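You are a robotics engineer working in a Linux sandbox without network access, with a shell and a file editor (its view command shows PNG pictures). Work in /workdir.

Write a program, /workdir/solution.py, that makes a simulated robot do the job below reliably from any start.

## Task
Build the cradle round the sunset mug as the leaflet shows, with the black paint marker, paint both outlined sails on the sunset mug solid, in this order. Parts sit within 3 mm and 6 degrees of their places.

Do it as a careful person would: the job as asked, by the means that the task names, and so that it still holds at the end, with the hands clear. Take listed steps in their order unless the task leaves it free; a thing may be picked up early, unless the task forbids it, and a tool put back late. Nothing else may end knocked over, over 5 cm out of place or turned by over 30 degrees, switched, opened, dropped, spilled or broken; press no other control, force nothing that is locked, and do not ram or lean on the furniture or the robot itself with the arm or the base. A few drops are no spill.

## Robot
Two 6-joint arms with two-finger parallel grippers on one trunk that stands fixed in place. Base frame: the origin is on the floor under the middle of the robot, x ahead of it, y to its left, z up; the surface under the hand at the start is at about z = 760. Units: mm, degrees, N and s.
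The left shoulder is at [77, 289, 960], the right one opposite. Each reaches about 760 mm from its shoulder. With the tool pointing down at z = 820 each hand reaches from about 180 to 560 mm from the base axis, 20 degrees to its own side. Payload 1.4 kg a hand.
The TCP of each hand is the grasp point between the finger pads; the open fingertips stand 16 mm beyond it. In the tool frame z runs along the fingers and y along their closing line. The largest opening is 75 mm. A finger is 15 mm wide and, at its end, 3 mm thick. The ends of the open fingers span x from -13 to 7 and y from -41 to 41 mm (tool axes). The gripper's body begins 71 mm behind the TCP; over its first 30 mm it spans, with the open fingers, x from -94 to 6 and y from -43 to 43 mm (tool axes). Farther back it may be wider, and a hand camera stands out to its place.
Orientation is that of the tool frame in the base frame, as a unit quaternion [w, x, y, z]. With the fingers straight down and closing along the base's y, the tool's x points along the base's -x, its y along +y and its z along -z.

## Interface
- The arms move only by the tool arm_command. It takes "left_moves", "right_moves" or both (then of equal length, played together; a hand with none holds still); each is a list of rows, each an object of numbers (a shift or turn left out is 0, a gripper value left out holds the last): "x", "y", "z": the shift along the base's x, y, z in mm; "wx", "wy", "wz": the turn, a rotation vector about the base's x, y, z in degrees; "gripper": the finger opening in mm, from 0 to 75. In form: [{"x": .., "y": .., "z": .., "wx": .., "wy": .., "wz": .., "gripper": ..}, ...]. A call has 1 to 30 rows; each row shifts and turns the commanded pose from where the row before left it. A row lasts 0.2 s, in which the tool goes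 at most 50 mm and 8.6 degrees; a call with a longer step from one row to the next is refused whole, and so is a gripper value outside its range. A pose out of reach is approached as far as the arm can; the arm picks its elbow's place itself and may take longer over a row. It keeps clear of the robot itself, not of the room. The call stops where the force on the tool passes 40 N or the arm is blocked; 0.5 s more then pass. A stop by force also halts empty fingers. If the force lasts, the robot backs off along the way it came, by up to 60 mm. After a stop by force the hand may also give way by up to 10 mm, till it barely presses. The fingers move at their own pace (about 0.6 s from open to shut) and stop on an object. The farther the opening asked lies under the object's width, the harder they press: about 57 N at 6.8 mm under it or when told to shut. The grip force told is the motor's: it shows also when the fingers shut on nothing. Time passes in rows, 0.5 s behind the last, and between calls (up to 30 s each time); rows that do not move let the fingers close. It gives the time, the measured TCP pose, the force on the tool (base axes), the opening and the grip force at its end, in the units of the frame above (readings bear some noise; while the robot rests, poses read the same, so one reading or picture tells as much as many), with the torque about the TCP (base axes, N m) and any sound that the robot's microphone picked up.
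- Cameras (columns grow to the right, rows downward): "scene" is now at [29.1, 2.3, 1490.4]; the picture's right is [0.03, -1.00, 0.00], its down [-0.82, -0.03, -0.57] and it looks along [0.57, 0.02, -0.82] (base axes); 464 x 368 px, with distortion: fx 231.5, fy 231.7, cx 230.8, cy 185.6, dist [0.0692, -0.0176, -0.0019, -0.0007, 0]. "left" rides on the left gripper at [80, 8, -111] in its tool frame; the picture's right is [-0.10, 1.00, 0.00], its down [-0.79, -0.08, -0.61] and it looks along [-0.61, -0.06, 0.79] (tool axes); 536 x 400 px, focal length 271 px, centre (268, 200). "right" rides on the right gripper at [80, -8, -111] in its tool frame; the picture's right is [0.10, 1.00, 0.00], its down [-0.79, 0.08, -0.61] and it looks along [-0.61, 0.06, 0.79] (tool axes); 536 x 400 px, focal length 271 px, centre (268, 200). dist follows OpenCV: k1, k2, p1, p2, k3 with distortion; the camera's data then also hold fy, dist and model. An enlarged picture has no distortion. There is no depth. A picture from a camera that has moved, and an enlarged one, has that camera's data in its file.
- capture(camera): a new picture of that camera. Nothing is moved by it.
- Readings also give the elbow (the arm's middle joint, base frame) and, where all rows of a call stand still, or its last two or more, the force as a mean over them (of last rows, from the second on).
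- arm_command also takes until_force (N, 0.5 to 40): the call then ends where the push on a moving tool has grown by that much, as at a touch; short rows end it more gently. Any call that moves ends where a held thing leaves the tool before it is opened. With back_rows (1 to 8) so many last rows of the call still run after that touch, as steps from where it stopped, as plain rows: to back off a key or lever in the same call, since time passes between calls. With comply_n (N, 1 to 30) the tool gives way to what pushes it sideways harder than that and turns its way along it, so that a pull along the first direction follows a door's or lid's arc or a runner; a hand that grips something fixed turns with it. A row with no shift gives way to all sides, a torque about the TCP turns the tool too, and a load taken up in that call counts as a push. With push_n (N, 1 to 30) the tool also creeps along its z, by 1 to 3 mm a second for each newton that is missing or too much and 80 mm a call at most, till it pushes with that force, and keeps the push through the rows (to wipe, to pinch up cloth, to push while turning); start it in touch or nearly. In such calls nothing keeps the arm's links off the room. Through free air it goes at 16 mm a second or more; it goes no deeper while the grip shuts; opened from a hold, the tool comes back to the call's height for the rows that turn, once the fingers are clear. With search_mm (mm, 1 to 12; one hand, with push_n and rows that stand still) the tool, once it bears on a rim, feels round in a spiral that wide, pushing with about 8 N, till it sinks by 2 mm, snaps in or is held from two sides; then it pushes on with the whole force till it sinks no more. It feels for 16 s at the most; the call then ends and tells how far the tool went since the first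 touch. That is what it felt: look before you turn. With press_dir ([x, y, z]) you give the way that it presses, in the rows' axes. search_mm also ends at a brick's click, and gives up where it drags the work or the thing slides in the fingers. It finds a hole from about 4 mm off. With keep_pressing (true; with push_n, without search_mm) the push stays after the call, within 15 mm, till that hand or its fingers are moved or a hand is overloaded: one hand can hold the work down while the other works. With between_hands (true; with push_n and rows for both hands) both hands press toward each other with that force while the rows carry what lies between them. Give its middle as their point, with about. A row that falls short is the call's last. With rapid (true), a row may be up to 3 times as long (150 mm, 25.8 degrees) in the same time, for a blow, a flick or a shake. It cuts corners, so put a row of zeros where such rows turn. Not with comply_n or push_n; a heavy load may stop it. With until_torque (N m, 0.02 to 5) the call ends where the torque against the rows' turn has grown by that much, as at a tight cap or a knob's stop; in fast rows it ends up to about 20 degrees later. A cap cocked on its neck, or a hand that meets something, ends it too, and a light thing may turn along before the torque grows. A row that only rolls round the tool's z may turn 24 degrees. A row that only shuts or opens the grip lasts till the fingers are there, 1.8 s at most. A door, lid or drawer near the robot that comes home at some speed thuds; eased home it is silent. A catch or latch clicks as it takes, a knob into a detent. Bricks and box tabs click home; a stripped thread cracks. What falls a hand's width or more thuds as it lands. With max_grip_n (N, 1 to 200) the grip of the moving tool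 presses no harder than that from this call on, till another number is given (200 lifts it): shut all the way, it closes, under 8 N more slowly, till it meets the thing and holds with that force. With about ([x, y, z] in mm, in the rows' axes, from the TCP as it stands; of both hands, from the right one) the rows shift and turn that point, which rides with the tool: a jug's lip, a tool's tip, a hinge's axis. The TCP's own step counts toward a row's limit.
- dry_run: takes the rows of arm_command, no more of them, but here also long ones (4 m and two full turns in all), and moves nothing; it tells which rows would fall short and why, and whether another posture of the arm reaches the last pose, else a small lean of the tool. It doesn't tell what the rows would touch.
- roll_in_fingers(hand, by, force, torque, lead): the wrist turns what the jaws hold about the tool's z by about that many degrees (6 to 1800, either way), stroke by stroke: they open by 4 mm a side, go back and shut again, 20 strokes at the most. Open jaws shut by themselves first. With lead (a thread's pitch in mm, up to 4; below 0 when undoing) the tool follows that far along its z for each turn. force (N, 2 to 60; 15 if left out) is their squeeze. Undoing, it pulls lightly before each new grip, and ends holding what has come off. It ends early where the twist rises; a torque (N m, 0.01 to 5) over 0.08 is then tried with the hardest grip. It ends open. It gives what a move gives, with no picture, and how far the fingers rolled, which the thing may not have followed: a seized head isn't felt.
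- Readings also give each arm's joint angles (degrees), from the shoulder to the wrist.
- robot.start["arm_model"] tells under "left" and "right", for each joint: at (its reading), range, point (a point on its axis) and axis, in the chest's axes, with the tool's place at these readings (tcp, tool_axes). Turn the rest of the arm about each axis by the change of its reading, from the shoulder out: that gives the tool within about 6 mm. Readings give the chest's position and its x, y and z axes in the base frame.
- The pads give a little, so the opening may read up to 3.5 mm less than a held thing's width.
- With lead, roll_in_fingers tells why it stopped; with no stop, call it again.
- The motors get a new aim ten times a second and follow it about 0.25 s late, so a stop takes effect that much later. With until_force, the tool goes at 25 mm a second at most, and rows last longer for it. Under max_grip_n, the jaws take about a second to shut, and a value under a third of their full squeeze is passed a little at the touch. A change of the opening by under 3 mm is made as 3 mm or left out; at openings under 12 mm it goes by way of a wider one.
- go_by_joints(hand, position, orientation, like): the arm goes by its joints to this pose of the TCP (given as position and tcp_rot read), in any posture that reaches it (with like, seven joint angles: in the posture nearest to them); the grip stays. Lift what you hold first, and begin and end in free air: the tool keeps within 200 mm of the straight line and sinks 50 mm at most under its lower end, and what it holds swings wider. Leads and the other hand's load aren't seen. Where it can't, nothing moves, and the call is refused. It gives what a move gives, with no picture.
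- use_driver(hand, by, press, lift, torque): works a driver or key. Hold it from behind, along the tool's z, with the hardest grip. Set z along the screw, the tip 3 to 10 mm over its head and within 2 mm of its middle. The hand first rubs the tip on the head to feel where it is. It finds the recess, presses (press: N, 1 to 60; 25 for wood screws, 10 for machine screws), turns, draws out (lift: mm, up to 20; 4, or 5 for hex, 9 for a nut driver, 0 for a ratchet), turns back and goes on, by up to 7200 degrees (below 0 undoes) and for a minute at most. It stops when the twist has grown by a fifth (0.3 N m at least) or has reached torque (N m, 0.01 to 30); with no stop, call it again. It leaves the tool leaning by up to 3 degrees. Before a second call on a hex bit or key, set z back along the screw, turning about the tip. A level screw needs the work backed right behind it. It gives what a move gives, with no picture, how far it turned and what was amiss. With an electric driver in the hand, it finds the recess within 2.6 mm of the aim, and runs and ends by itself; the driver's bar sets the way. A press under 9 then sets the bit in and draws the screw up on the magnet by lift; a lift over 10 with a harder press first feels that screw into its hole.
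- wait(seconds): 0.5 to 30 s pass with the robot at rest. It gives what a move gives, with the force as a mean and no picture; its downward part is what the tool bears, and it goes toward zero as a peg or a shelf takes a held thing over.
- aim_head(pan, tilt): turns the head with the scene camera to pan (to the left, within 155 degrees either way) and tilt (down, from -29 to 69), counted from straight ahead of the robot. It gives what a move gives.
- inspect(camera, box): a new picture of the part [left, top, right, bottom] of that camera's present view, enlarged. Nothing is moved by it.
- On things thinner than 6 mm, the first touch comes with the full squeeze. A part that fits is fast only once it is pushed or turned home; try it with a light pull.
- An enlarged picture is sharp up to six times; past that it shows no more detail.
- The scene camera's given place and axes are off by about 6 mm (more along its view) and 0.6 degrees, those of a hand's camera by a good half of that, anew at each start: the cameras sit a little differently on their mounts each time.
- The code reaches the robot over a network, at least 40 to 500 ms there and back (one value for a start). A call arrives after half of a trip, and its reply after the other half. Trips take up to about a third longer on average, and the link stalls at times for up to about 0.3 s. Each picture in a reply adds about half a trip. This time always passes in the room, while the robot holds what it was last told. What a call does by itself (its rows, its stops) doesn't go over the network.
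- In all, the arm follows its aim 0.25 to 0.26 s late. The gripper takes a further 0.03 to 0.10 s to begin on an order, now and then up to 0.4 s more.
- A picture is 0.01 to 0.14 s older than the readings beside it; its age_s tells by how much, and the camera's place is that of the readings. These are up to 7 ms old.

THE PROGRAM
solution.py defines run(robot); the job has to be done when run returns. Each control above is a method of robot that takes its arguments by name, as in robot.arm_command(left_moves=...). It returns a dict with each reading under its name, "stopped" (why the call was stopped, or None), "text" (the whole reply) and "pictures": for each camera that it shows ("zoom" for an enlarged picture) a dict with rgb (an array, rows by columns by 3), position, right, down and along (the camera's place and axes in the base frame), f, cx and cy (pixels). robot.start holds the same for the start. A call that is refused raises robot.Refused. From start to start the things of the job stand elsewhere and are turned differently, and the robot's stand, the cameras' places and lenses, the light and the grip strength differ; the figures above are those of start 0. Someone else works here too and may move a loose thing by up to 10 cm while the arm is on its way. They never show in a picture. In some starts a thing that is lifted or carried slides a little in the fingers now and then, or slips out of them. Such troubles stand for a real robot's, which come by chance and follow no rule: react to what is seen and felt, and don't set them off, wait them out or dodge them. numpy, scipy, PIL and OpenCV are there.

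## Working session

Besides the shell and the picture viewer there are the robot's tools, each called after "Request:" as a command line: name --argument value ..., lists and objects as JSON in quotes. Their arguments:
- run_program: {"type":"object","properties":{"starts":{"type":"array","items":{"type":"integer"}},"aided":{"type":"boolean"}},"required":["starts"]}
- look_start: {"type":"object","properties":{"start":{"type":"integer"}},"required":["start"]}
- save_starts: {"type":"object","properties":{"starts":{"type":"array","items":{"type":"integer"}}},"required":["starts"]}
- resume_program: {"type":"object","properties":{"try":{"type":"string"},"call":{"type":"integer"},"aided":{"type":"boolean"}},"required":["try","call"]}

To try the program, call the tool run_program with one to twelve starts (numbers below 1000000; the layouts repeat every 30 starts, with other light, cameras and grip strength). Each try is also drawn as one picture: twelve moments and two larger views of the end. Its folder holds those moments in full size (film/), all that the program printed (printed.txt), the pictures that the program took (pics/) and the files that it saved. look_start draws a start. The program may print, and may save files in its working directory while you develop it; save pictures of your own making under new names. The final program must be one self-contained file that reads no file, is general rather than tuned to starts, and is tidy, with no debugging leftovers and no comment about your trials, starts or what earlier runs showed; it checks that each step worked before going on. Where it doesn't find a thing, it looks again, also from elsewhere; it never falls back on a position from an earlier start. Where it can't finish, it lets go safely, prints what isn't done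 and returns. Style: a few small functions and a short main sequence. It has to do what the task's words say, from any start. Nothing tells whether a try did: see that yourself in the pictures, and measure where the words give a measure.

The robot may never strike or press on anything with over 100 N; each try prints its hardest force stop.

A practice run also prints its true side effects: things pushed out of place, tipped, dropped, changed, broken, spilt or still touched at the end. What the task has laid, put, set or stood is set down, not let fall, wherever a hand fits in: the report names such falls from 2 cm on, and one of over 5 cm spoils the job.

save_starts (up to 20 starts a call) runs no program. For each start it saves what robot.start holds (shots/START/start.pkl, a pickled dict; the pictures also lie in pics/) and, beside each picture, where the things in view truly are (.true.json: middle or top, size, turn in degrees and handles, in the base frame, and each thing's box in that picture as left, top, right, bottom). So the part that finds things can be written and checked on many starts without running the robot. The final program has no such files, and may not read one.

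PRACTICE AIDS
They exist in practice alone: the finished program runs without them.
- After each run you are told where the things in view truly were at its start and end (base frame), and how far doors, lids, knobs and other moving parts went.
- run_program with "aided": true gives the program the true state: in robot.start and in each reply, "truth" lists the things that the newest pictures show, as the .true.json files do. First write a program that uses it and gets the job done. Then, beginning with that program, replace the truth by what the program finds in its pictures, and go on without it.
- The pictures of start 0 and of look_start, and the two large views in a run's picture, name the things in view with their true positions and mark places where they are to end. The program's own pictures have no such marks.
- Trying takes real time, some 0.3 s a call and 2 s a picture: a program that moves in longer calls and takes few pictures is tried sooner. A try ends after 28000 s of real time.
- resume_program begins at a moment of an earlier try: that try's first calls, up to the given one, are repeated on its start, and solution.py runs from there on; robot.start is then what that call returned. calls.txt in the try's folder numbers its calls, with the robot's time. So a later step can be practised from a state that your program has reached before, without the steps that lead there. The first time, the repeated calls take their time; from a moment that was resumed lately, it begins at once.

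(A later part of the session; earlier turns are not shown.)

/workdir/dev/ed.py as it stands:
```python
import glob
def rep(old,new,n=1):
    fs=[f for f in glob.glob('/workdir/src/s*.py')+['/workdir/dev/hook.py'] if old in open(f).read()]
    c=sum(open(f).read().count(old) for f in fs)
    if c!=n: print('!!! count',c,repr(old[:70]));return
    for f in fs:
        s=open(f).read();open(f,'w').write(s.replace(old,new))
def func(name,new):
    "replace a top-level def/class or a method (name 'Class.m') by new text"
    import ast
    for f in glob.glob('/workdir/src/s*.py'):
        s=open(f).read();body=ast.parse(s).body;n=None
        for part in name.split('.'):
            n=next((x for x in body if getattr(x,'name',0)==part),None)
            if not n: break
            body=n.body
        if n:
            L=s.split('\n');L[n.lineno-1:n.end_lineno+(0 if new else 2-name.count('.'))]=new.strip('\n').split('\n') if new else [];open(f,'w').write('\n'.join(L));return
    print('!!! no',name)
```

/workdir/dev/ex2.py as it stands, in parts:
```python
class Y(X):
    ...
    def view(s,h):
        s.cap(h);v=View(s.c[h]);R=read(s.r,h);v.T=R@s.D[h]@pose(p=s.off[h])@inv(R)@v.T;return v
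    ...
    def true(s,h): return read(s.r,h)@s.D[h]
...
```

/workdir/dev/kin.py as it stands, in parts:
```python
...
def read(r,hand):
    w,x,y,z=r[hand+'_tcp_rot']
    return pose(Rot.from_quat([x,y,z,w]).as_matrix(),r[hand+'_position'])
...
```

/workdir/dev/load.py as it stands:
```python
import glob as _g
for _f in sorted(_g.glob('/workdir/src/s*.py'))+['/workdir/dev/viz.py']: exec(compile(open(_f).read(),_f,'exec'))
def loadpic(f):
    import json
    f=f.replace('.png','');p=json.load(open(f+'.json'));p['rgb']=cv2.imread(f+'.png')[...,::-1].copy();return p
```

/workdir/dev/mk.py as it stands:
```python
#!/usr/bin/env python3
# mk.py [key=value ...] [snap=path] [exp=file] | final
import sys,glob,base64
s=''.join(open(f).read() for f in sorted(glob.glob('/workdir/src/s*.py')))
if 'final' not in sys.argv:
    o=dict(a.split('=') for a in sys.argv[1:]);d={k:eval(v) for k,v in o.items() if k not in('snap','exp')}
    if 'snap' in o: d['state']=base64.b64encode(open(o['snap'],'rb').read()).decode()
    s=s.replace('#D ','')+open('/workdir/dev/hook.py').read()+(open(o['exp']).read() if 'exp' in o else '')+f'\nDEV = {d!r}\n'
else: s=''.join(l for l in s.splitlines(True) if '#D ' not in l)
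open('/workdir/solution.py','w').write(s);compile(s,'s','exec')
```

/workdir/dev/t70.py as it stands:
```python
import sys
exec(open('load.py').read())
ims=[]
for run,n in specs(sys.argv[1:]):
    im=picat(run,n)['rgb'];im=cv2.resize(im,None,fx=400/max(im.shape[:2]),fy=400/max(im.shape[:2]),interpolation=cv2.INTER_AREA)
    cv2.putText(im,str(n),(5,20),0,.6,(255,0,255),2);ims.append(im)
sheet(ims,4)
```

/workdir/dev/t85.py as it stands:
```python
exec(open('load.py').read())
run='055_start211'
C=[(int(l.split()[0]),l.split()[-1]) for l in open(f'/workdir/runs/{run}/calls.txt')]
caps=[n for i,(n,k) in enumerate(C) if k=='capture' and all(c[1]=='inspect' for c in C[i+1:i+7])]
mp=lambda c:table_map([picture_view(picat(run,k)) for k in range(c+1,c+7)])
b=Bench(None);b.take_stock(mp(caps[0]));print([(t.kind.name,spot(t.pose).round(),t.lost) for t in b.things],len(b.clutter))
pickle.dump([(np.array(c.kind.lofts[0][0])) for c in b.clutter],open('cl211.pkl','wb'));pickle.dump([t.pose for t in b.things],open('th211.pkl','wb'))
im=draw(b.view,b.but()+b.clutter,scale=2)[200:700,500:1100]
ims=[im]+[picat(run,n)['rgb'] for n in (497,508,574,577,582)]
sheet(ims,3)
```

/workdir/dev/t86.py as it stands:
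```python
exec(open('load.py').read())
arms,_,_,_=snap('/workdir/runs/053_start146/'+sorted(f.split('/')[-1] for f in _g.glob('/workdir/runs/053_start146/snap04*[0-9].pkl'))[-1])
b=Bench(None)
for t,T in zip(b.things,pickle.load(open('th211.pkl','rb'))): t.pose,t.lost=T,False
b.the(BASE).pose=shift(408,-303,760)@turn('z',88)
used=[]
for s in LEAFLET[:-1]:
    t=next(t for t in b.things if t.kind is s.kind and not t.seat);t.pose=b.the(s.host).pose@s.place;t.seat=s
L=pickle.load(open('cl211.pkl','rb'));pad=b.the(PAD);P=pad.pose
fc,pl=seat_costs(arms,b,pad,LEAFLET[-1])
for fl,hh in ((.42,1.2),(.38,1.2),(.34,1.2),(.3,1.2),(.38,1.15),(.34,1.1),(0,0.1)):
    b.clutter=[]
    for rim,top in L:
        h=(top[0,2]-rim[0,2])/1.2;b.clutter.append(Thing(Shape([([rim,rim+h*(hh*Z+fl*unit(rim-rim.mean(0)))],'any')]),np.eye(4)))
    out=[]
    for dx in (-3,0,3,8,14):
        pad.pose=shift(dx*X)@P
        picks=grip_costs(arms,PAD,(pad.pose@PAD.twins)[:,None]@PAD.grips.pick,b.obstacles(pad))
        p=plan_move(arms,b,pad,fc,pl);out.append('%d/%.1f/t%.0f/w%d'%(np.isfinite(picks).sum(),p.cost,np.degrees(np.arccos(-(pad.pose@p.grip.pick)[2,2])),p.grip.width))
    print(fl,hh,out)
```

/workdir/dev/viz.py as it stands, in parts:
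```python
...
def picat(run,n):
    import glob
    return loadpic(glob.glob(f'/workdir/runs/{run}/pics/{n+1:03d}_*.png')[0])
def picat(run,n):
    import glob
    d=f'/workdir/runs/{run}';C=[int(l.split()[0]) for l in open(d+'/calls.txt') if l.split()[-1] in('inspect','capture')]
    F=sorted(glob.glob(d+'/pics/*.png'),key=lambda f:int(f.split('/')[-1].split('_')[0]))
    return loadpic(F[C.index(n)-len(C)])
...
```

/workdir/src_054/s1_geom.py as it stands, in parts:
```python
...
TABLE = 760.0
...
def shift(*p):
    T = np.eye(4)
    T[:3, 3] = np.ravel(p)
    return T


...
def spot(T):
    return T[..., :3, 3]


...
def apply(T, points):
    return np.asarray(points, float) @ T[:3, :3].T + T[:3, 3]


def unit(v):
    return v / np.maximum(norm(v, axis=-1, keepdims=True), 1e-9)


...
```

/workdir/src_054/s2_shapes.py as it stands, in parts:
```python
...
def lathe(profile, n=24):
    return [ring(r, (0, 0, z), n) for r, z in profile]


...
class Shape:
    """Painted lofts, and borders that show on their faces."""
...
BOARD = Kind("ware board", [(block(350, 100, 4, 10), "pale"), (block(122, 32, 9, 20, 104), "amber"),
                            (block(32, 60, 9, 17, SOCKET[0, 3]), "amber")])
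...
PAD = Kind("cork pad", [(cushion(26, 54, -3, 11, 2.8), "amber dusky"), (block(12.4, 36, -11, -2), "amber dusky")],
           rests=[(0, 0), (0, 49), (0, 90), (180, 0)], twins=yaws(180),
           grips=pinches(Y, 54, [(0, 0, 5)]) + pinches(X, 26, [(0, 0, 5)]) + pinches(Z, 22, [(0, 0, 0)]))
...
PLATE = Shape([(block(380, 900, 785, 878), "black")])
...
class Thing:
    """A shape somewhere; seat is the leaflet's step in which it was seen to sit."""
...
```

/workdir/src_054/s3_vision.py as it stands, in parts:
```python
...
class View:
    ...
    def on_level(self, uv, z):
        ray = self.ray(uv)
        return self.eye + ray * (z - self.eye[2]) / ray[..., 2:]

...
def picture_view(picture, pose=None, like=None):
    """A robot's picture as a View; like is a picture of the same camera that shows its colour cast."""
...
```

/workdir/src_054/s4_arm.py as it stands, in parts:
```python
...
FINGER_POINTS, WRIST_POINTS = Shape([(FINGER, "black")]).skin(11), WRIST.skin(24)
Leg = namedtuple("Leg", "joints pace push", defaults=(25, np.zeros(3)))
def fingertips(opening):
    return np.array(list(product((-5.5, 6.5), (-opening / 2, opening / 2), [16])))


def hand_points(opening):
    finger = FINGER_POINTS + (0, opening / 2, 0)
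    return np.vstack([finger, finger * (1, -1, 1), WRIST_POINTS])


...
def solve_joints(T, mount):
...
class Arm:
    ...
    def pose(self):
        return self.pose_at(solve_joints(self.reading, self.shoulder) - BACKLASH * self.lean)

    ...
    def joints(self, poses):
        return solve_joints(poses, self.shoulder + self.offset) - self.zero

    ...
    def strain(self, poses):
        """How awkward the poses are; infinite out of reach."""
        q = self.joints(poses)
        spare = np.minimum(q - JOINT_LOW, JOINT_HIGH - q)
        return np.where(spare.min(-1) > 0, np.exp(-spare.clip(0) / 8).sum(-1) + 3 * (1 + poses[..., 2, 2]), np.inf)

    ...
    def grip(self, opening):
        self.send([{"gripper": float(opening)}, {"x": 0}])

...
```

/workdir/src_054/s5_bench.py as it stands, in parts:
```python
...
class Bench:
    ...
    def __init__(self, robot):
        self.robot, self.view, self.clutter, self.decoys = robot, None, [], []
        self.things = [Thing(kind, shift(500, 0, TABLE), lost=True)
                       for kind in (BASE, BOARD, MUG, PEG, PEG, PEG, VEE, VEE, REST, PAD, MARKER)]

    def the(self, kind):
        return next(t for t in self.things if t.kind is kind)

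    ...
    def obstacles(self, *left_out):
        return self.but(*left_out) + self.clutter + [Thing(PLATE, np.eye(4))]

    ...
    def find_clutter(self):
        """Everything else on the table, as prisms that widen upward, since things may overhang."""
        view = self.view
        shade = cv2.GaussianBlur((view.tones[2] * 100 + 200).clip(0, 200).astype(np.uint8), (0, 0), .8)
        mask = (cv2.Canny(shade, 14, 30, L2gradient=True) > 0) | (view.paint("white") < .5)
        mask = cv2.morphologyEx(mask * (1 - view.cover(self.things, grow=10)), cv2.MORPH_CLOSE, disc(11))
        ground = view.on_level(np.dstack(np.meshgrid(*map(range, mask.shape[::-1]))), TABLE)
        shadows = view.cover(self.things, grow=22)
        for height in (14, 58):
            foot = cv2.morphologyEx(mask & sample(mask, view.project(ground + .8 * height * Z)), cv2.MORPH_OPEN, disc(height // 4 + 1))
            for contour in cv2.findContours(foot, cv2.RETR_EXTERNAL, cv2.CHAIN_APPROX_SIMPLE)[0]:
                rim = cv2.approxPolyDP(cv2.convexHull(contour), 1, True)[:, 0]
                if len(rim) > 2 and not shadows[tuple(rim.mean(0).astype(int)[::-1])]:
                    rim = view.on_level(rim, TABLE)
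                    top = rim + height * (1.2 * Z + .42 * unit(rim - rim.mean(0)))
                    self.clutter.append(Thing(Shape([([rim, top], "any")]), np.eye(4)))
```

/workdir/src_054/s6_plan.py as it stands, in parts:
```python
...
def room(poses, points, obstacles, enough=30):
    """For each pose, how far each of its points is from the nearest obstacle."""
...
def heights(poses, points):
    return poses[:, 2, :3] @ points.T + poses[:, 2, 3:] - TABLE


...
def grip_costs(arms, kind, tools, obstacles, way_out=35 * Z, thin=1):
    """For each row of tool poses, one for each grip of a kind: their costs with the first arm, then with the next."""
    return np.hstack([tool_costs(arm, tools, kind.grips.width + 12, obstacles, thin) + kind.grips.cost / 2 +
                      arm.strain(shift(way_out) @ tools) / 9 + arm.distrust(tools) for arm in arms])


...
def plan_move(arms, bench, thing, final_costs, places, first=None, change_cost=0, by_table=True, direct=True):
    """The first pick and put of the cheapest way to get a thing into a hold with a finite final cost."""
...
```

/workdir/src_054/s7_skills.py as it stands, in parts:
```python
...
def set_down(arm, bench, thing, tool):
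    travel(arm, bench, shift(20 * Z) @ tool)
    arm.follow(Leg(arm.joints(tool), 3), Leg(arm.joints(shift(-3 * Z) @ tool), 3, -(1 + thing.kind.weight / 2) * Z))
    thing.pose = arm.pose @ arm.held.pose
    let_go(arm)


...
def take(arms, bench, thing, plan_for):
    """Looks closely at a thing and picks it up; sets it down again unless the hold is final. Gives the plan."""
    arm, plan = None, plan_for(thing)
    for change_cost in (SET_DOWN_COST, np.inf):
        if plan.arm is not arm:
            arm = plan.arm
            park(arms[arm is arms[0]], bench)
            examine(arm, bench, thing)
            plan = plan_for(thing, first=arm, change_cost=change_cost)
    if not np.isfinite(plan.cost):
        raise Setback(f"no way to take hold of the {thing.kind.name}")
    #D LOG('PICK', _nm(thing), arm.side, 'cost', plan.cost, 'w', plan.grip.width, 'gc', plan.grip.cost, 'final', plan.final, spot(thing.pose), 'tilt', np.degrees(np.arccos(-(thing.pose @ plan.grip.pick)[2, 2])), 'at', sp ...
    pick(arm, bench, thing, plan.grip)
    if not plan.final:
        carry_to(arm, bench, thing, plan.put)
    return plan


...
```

```bash
cd /workdir/dev; python - <<'E'
import json,numpy as np
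for s in [x for k in range(30) for x in (k,600+k) if x<620]:
    j=json.load(open(f'/workdir/shots/{s}/pics/000_scene.true.json'))
    L=j if isinstance(j,list) else [v for v in j.values() if isinstance(v,list)][0]
    for c in ('left','right'):
        j=json.load(open(f'/workdir/shots/{s}/pics/000_{c}.true.json'));L=L+(j if isinstance(j,list) else [v for v in j.values() if isinstance(v,list)][0])
    if s==0: print(L[0])
    D={t['name']:np.array([v for k,v in t.items() if k.startswith(('middle','centre','center'))][0]) for t in L if any(k.startswith(('middle','cent')) for k in t)}
    w=D['sunset mug']+(25,315,0)
    print(s,*[(D[n].round(),round(np.linalg.norm((D[n]-w)[:2]))) if n in D else None for n in('cork pad','hand rest')])
E
```

```text
{'name': 'vee block', 'centre': [410.0, 102.0, 792.0], 'size': [66.0, 16.0, 44.0], 'yaw': -88.0, 'tilt': 0, 'foot_top_z': [770.0, 814.0], 'box': [195, 205, 216, 215]}
0 (array([368., 264., 772.]), 272) (array([393.,  14., 803.]), 260)
600 (array([368., 264., 772.]), 272) (array([393.,  14., 803.]), 260)
1 (array([574., 219., 773.]), 114) (array([429., 163., 793.]), 236)
601 (array([574., 219., 773.]), 114) (array([429., 163., 793.]), 236)
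2 (array([568.,  87., 773.]), 190) (array([496., 267., 803.]), 170)
602 (array([568.,  87., 773.]), 190) (array([496., 267., 803.]), 170)
3 (array([385., 376., 771.]), 262) (array([518., 319., 796.]), 119)
603 (array([385., 376., 771.]), 262) (array([518., 319., 796.]), 119)
4 (array([569.,  99., 773.]), 179) (array([428., 378., 793.]), 269)
604 (array([569.,  99., 773.]), 179) (array([428., 378., 793.]), 269)
5 (array([493., 427., 772.]), 256) (array([623., 153., 772.]), 173)
605 (array([493., 427., 772.]), 256) (array([623., 153., 772.]), 173)
6 (array([389., 289., 773.]), 265) (array([427., 182., 803.]), 191)
606 (array([389., 289., 773.]), 265) (array([427., 182., 803.]), 191)
7 (array([509., 418., 773.]), 196) (array([426., 386., 799.]), 254)
607 (array([509., 418., 773.]), 196) (array([426., 386., 799.]), 254)
8 (array([384., 292., 772.]), 249) (array([457., 228., 803.]), 160)
608 (array([384., 292., 772.]), 249) (array([457., 228., 803.]), 160)
9 (array([449., 295., 781.]), 191) (array([374., 249., 793.]), 246)
609 (array([449., 295., 781.]), 191) (array([374., 249., 793.]), 246)
10 (array([401., 332., 781.]), 216) (array([402., 435., 793.]), 252)
610 (array([401., 332., 781.]), 216) (array([402., 435., 793.]), 252)
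11 (array([403., 340., 771.]), 254) (array([442., 211., 803.]), 173)
611 (array([403., 340., 771.]), 254) (array([442., 211., 803.]), 173)
12 (array([426., 369., 771.]), 267) (array([539.,  57., 803.]), 230)
612 (array([426., 369., 771.]), 267) (array([539.,  57., 803.]), 230)
13 (array([391., 298., 781.]), 244) (array([439., 226., 803.]), 178)
613 (array([391., 298., 781.]), 244) (array([440., 226., 803.]), 177)
14 (array([378., 407., 771.]), 260) (array([435., 306., 803.]), 180)
614 (array([378., 407., 771.]), 260) (array([435., 306., 803.]), 180)
15 (array([407.,  78., 781.]), 270) (array([450., 273., 803.]), 167)
615 (array([407.,  78., 781.]), 270) (array([450., 273., 803.]), 167)
16 (array([559., 307., 772.]), 151) (array([495., 215., 803.]), 171)
616 (array([559., 307., 772.]), 151) (array([495., 215., 803.]), 171)
17 (array([382., 325., 771.]), 264) (array([436., 217., 803.]), 180)
617 (array([382., 325., 771.]), 264) (array([436., 217., 803.]), 180)
18 (array([544., 236., 781.]), 126) (array([425., 194., 793.]), 240)
618 (array([544., 236., 781.]), 126) (array([425., 194., 793.]), 240)
19 (array([381., 279., 776.]), 247) (array([424., 227., 803.]), 193)
619 (array([381., 279., 776.]), 247) (array([424., 227., 803.]), 193)
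20 (array([508., 169., 781.]), 171) (array([507., 111., 803.]), 158)
21 (array([504., 251., 777.]), 122) (array([408., 221., 803.]), 208)
22 (array([407., 322., 772.]), 241) (array([402.,   6., 803.]), 288)
23 (array([395., 305., 772.]), 244) (array([533.,  18., 772.]), 200)
24 (array([460., 235., 781.]), 159) (array([392., 340., 793.]), 263)
25 (array([396., 249., 771.]), 265) (array([432., 113., 803.]), 183)
26 (array([487., 250., 778.]), 162) (array([439., 164., 803.]), 177)
27 (array([400., 327., 772.]), 250) (array([493., 238., 803.]), 128)
28 (array([500., 285., 772.]), 143) (array([389., 350., 793.]), 271)
29 (array([514., 104., 773.]), 178) (array([440., 285., 803.]), 178)
```

```bash
cd /workdir/dev; grep -h -A3 -o '"name": "[a-z ]*wheel[a-z ]*"[^}]*' ../shots/3/pics/000_scene.true.json | cut -c1-250; cat >> t86.py <<'E'
W=Thing(Shape([(lathe([(90,50),(90,62)],48),'any'),(lathe([(70,0),(70,12)],48),'any')]),shift(565+91,222-69,760))
pad.pose=P
print('true wheel')
for fl in (.42,.38,.34,.3,.26):
    b.clutter=[]
    for rim,top in L:
        h=(top[0,2]-rim[0,2])/1.2;b.clutter.append(Thing(Shape([([rim,rim+h*(1.2*Z+fl*unit(rim-rim.mean(0)))],'any')]),np.eye(4)))
    for dx in (-3,0,3):
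        pad.pose=shift(dx*X)@P;p=plan_move(arms,b,pad,fc,pl);T=P@p.grip.pick
        print(fl,dx,'%.1f t%.0f w%d'%(p.cost,np.degrees(np.arccos(-T[2,2])),p.grip.width),'true room %.1f'%room(T[None],hand_points(p.grip.width+16),[W]).min())
b.clutter=[W];pad.pose=P
tools=(pad.pose@PAD.twins)[:,None]@PAD.grips.pick
picks=grip_costs(arms,PAD,tools,b.obstacles(pad));n=len(PAD.grips.pick)
for k in np.flatnonzero(np.isfinite(picks[0])): print(k//n,'w',PAD.grips.width[k%n],'t%.0f'%np.degrees(np.arccos(-tools[0,k%n,2,2])),'c %.1f'%picks[0,k],'gc %.2f'%PAD.grips.cost[k%n])
E
python t86.py | tail -n +8
```

```text
"name": "wheel head", "centre": [615.0, 250.0, 816.0], "moves": "turns", "axis": [0.0, 0.0, 1.0], "pivot": [615.0, 250.0, 816.0], "now": 0.2, "shut_open": [0.0, 360.0], "box": [190, 152, 214, 179]
"name": "banding wheel", "centre": [615.0, 250.0, 780.0], "size": [140.0, 140.0, 40.0], "yaw": -90.0, "tilt": 0, "foot_top_z": [760.0, 800.0], "box": [192, 173, 211, 182]
true wheel
0.42 -3 18.7 t50 w54 true room 7.8
0.42 0 inf t90 w54 true room -5.7
0.42 3 inf t90 w54 true room -5.7
0.38 -3 17.9 t50 w54 true room 7.8
0.38 0 19.0 t50 w54 true room 7.8
0.38 3 inf t90 w54 true room -5.7
0.34 -3 15.1 t10 w22 true room -5.2
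0.34 0 18.1 t50 w54 true room 7.8
0.34 3 19.4 t50 w54 true room 7.8
0.3 -3 14.0 t0 w22 true room -6.0
0.3 0 17.7 t50 w54 true room 7.8
0.3 3 18.3 t50 w54 true room 7.8
0.26 -3 14.0 t0 w22 true room -6.0
0.26 0 17.7 t50 w54 true room 7.8
0.26 3 17.7 t50 w54 true room 7.8
0 w 54 t50 c 2.3 gc 1.18
```

```bash
cd /workdir/dev; head -11 t86.py > t87.py; cat >> t87.py <<'E'
W=Thing(Shape([(lathe([(90,50),(90,62)],48),'any'),(lathe([(70,0),(70,12)],48),'any')]),shift(565+91,222-69,760))
def mk(prof):
    out=[]
    for rim,top in L:
        h=(top[0,2]-rim[0,2])/1.2;out.append(Thing(Shape([([rim+h*(a*Z+f*unit(rim-rim.mean(0))) for a,f in prof],'any')]),np.eye(4)))
    return out
tools=P@PAD.grips.pick
for k,T in enumerate(tools):
    t=np.degrees(np.arccos(-T[2,2]))
    if PAD.grips.width[k]==54 and 25<t<65 and T[0,2]>0 and np.isfinite(arms[0].strain(T)):
        pts=np.vstack([hand_points(66),fingertips(54)]);play=np.minimum(.03*norm(pts-(0,0,16),axis=1),6)
        o=[]
        for obs in (mk([(0,0),(1.2,.42)]),[W],[b.the(BOARD)]):
            r=room(T[None],pts,obs)[0]-play;o.append('%.1f@h%.0f'%(r.min(),apply(T,pts[r.argmin()])[2]-760))
        print('t%.0f gc%.2f strain %.1f'%(t,PAD.grips.cost[k],arms[0].strain(T)),o,'table %.1f'%heights(T[None],pts).min())
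for prof in ([(0,0),(1.2,.42)],[(0,0),(.2,0),(1.2,.42)],[(0,0),(.2,0),(.9,.36),(1.2,.36)],[(0,-.05),(.9,.33),(1.2,.33)]):
    b.clutter=mk(prof);out=[]
    for dx in (-6,-3,0,3,6):
        pad.pose=shift(dx*X)@P;p=plan_move(arms,b,pad,fc,pl);T=P@p.grip.pick
        out.append('%.1f t%.0f w%d'%(p.cost,np.degrees(np.arccos(-T[2,2])),p.grip.width))
    print(prof,out)
E
python t87.py
```

```text
  File "/workdir/dev/t87.py", line 12
    W=Thing(Shape([(lathe([(90,50),(90,62)],48),'any'),(lathe([(70,0),(70,12)],48),'any')]),shift(565+91,222-69,760))
    ^
IndentationError: expected an indented block after 'for' statement on line 11
```

```bash
cd /workdir/dev; sed -i '11d' t87.py; python t87.py
```

```text
t60 gc0.03 strain 1.5 ['2.8@h61', '6.0@h44', '-4.3@h8'] table -26.5
t50 gc0.03 strain 1.1 ['-5.0@h61', '1.0@h48', '6.3@h15'] table -0.3
t40 gc0.03 strain 0.7 ['-12.1@h59', '-5.8@h54', '6.8@h17'] table 0.4
t30 gc0.03 strain 0.4 ['-15.7@h56', '-8.1@h56', '7.8@h19'] table 0.3
t60 gc0.32 strain 1.5 ['5.4@h63', '9.4@h46', '-0.9@h10'] table -24.5
t50 gc0.32 strain 1.1 ['-2.9@h64', '3.6@h46', '6.1@h17'] table 2.3
t40 gc0.32 strain 0.7 ['-9.5@h62', '-3.3@h57', '8.8@h20'] table 3.5
t30 gc0.32 strain 0.4 ['-14.4@h54', '-6.3@h54', '11.3@h23'] table 3.7
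t60 gc1.18 strain 1.5 ['7.7@h65', '10.9@h38', '2.0@h12'] table -22.7
t50 gc1.18 strain 1.1 ['-1.1@h66', '6.3@h48', '8.3@h20'] table 4.6
t40 gc1.18 strain 0.7 ['-7.0@h60', '-1.0@h60', '9.6@h15'] table 6.2
t30 gc1.18 strain 0.4 ['-13.8@h57', '-6.6@h57', '10.0@h16'] table 6.8
[(0, 0), (1.2, 0.42)] ['17.9 t50 w54', '18.7 t50 w54', 'inf t90 w54', 'inf t90 w54', 'inf t90 w54']
[(0, 0), (0.2, 0), (1.2, 0.42)] ['17.9 t50 w54', '18.6 t50 w54', 'inf t90 w54', 'inf t90 w54', 'inf t90 w54']
[(0, 0), (0.2, 0), (0.9, 0.36), (1.2, 0.36)] ['17.9 t50 w54', '18.3 t50 w54', 'inf t90 w54', 'inf t90 w54', 'inf t90 w54']
[(0, -0.05), (0.9, 0.33), (1.2, 0.33)] ['17.9 t50 w54', '17.7 t50 w54', '18.3 t50 w54', 'inf t90 w54', 'inf t90 w54']
```

```bash
cd /workdir/dev; cat > e54.py <<'E'
from ed import *
rep("""        self.robot, self.view, self.clutter, self.decoys = robot, None, [], []
""","""        self.robot, self.view, self.decoys = robot, None, []
        self.clutter, self.footprints, self.flare = [], [], .42
""")
rep('''"""Everything else on the table, as prisms that widen upward, since things may overhang."""''','''"""Finds the footprints of everything else on the table, of low things and of tall ones."""''')
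rep("""                    rim = view.on_level(rim, TABLE)
                    top = rim + height * (1.2 * Z + .42 * unit(rim - rim.mean(0)))
                    self.clutter.append(Thing(Shape([([rim, top], "any")]), np.eye(4)))
""",'''                    self.footprints.append((view.on_level(rim, TABLE), height))
        self.wrap_clutter(self.flare)

    def wrap_clutter(self, flare):
        """Takes the clutter for prisms that widen upward by flare, since things may overhang."""
        self.clutter, self.flare = [], flare
        for rim, height in self.footprints:
            top = rim + height * (1.2 * Z + flare * unit(rim - rim.mean(0)))
            self.clutter.append(Thing(Shape([([rim, top], "any")]), np.eye(4)))
''')
rep("""    if not np.isfinite(plan.cost):
""","""    if not np.isfinite(plan.cost):
        bench.wrap_clutter(max(bench.flare - .025, .3))  # less margin each time, till the roomiest grip will do
""")
E
PYTHONPATH=. python e54.py
cat > seq.py <<'E'
import sys,re
C=[l.split() for l in open(f'/workdir/runs/{sys.argv[1]}/calls.txt')];s=''.join(c[-1][0] for c in C)
at=[m.start() for m in re.finditer('ciiiiii',s)]
for a,b in zip(at,at[1:]+[len(s)]): print(C[a][0],C[a][1],s[a+7:b][:90])
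E
python seq.py 055_start210
```

```text
4 11.3 aaiaaaiaaiaaiaaaaaiaaaiaaaiaiaaaaaa
46 133.7 aiaaiaaaaaaaaaa
68 180.8 aiaaiaaaaaaaaaa
90 227.7 aiaaiaaaaaaaaaa
112 275.4 aaiaaaiaaaaaaiaaaaiiaiiaiiaaaaaiia
153 374.6 aaiaaiaaaaaiaaaaiiaciaaaaaiia
189 466.7 aiaaiaaaiaaaiiaiiaaaaaiia
221 527.8 aiaaiaaaaaaaaiaaiiaiiaiiaiiaaaaaiiaa
264 638.5 aaiiaiiaaiaaaaiaaaiaaaiiaiaaaaaaaiia
307 742.8 aaiiaiaaaaiaaaiaaiiaiaaaaaaaiia
345 830.1 aaiaaiaaaiaiiaiiaiiaiiaaaaaiiaa
383 913.0 aiaaiaaaiaiaaaaaa
407 968.8 aiaaiaaaiaiiiaiiiaaaaaaaiiia
442 1048.8 
449 1053.0 aaiiaiaaiaaaaaaiaaiiiaaiiiaaiaiaiaiaiaiaiaiaiaiaiaiaiaiaiaiaiaiaiaiaiaiaiaiaiaiaaiaaiiiaai
1049 1791.8 aaiiaa
```

View /workdir/runs/055_start210/film.png

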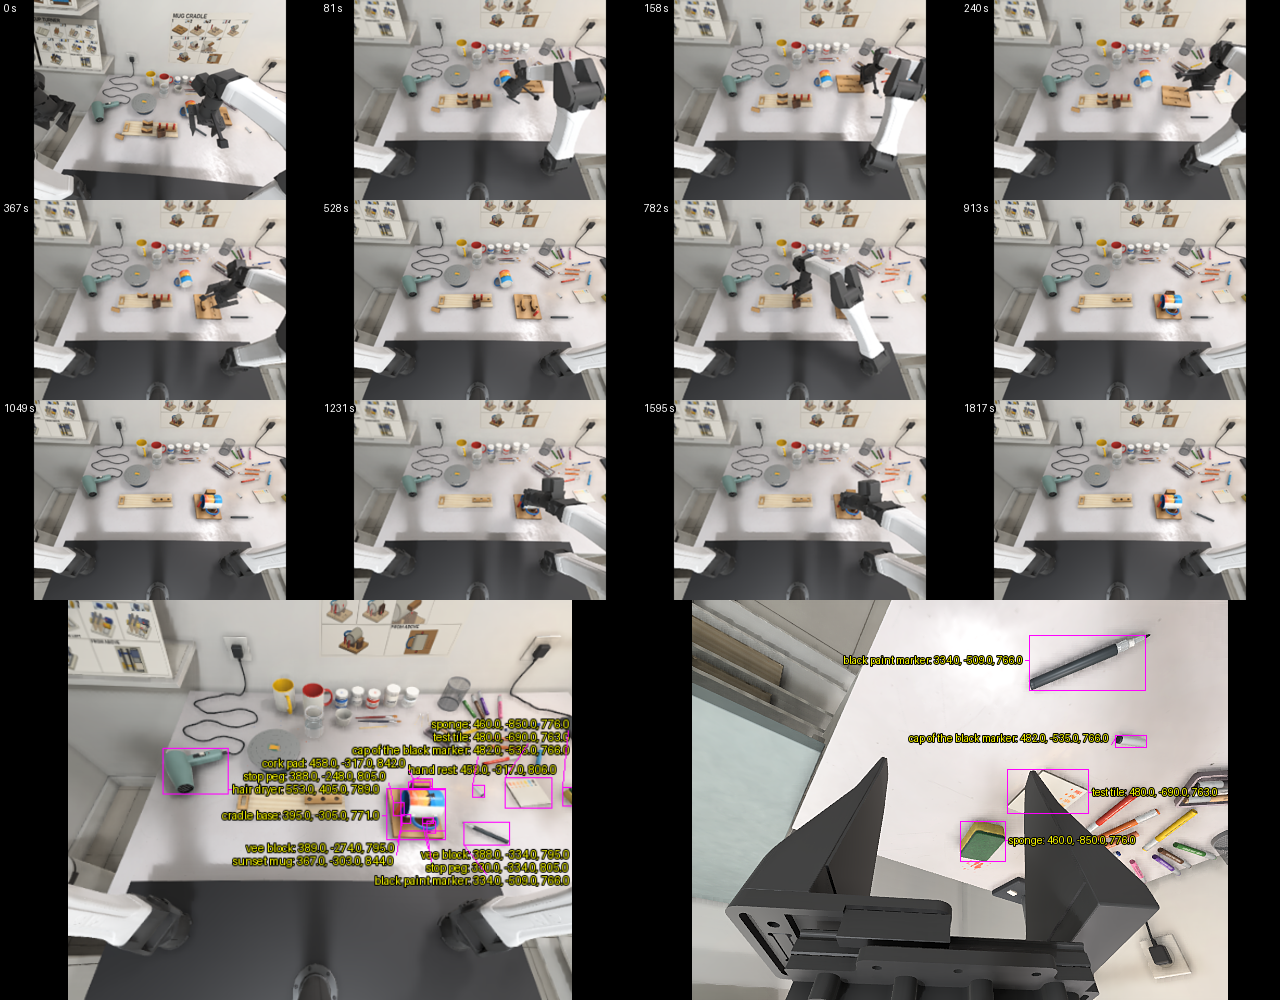

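```bash
cd /workdir/dev; sed -n 20,46p ../runs/055_start210/calls.txt | tr '\n' ';'; cat > t88.py <<'E'
exec(open('load.py').read())
S=pickle.load(open('/workdir/shots/0/start.pkl','rb'));side='right'
R=shift(S[side+'_position']);R[:3,:3]=Rotation.from_quat(np.roll(S[side+'_tcp_rot'],-1)).as_matrix()
cam=inv(R)@picture_view(S['pictures'][side]).pose
for n in (23,29,33,37,39):
    p=picat('055_start210',n);T=picture_view(p).pose@inv(cam)
    print(n,p['position'],spot(T),'z',T[:3,2],'x',T[:3,0],solve_joints(T,np.array([60,-300,960])).round(),heights(T[None],WRIST_POINTS).min().round(),room(T[None],hand_points(12),[Thing(PLATE,np.eye(4))],200).min().round())
E
echo; python t88.py; python t70.py 55/210:23,29,33,37,39
```

```text
20 70.0 s inspect;21 74.3 s arm_command;22 80.5 s arm_command;23 80.8 s inspect;24 85.3 s arm_command;25 86.7 s arm_command;26 88.1 s arm_command;27 89.5 s arm_command;28 92.3 s arm_command;29 92.6 s inspect;30 94.3 s arm_command;31 101.1 s arm_command;32 107.7 s arm_command;33 108.0 s inspect;34 109.5 s arm_command;35 112.2 s arm_command;36 114.8 s arm_command;37 115.1 s inspect;38 118.5 s arm_command;39 118.8 s inspect;40 120.3 s arm_command;41 123.9 s arm_command;42 125.1 s arm_command;43 126.5 s arm_command;44 129.9 s arm_command;45 133.4 s arm_command;46 133.7 s capture;
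23 [393.1, -313.0, 877.9] [ 453.54 -216.03  800.83] z [ 0.19  0.28 -0.94] x [-0.57 -0.75 -0.34] [ 10.  33. 104.  29.  14. -41.] 96.0 157.0
29 [393.6, -306.7, 880.3] [ 454.8  -208.25  805.75] z [ 0.19  0.3  -0.93] x [-0.57 -0.74 -0.36] [ 11.  33. 103.  29.  15. -40.] 99.0 157.0
33 [377.9, -404.2, 872.3] [ 326.11 -505.78  794.87] z [-0.18 -0.28 -0.94] x [ 0.47  0.82 -0.34] [-35.  27. 115.  37. -20.  85.] 90.0 75.0
37 [377.7, -405.9, 877.2] [ 325.84 -507.58  799.96] z [-0.19 -0.28 -0.94] x [ 0.46  0.82 -0.34] [-35.  26. 114.  39. -20.  84.] 94.0 76.0
39 [321.9, -392.5, 871.2] [ 329.37 -506.35  793.89] z [-0.01 -0.34 -0.94] x [-0.01  0.94 -0.34] [-35.  24. 121.  24. -16.  53.] 89.0 92.0
```

View /workdir/pics/m.png

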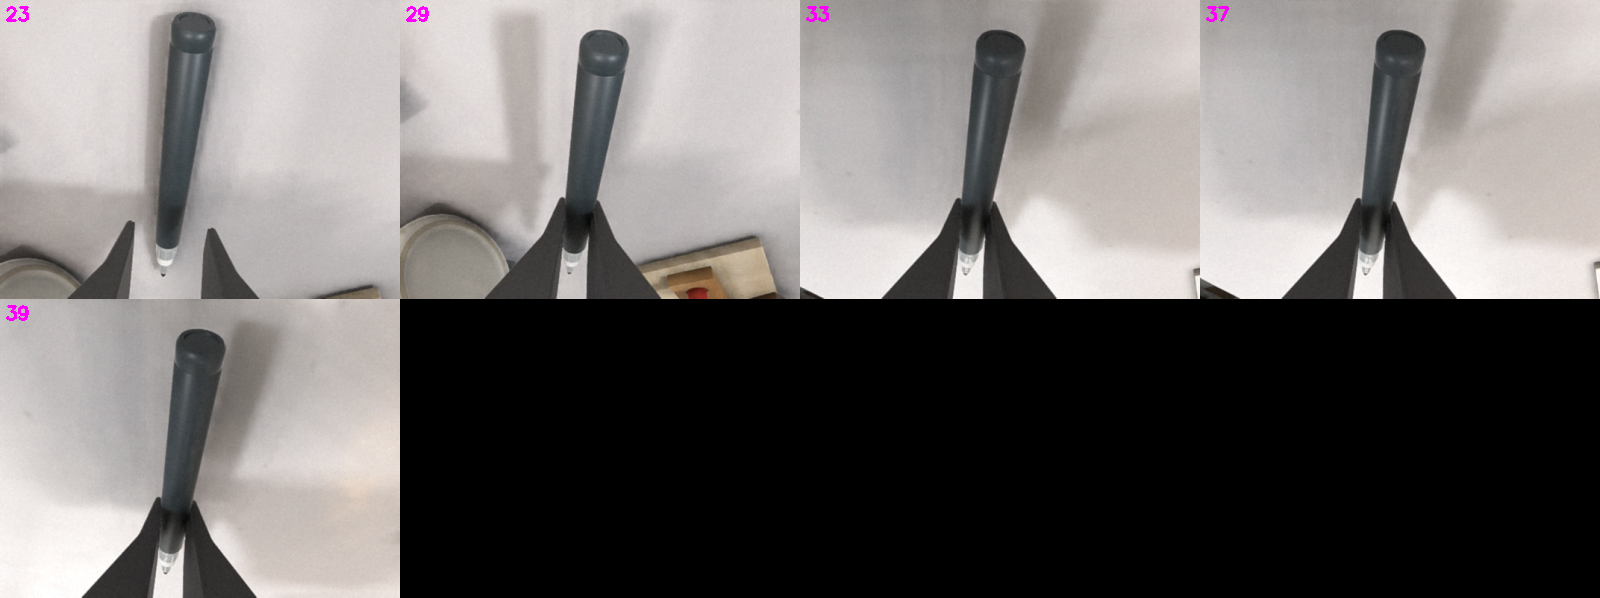

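```bash
cd /workdir/dev; cat > e55.py <<'E'
from ed import *
rep("Leg(arm.joints(shift(-3 * Z) @ tool), 3, -(1","Leg(arm.joints(shift(-3 * Z) @ tool), .6, -(1")
E
PYTHONPATH=. python e55.py; python mk.py final; cd ..; cp -r src src_056; cd dev; sed -i 's/^b=Bench(None);b.take_stock(mp(caps\[0\]));/b=Bench(None);b.take_stock(mp(caps[0]));b.wrap_clutter(.42);/' t85.py; python t85.py; cd ..; python -c "import solution"; diff <(cat src_054/s*.py) <(cat src/s*.py)
```

```text
[('cradle base', array([ 619., -349.,  760.]), False), ('ware board', array([490.,  92., 760.]), False), ('sunset mug', array([ 635., -179.,  801.]), False), ('stop peg', array([490., -12., 802.]), False), ('stop peg', array([490.,  32., 802.]), False), ('stop peg', array([490., -56., 802.]), False), ('vee block', array([464., 109., 792.]), False), ('vee block', array([516., 109., 792.]), False), ('hand rest', array([422., 166., 793.]), False), ('cork pad', array([565., 222., 773.]), False), ('black paint marker', array([ 523., -237.,  766.]), False)] 18
776c776,777
<         self.robot, self.view, self.clutter, self.decoys = robot, None, [], []
---
>         self.robot, self.view, self.decoys = robot, None, []
>         self.clutter, self.footprints, self.flare = [], [], .42
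903c904
<         """Everything else on the table, as prisms that widen upward, since things may overhang."""
---
>         """Finds the footprints of everything else on the table, of low things and of tall ones."""
915,917c916,924
<                     rim = view.on_level(rim, TABLE)
<                     top = rim + height * (1.2 * Z + .42 * unit(rim - rim.mean(0)))
<                     self.clutter.append(Thing(Shape([([rim, top], "any")]), np.eye(4)))
---
>                     self.footprints.append((view.on_level(rim, TABLE), height))
>         self.wrap_clutter(self.flare)
> 
>     def wrap_clutter(self, flare):
>         """Takes the clutter for prisms that widen upward by flare, since things may overhang."""
>         self.clutter, self.flare = [], flare
>         for rim, height in self.footprints:
>             top = rim + height * (1.2 * Z + flare * unit(rim - rim.mean(0)))
>             self.clutter.append(Thing(Shape([([rim, top], "any")]), np.eye(4)))
1256c1263
<     arm.follow(Leg(arm.joints(tool), 3), Leg(arm.joints(shift(-3 * Z) @ tool), 3, -(1 + thing.kind.weight / 2) * Z))
---
>     arm.follow(Leg(arm.joints(tool), 3), Leg(arm.joints(shift(-3 * Z) @ tool), .6, -(1 + thing.kind.weight / 2) * Z))
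1386a1394
>         bench.wrap_clutter(max(bench.flare - .025, .3))  # less margin each time, till the roomiest grip will do
```

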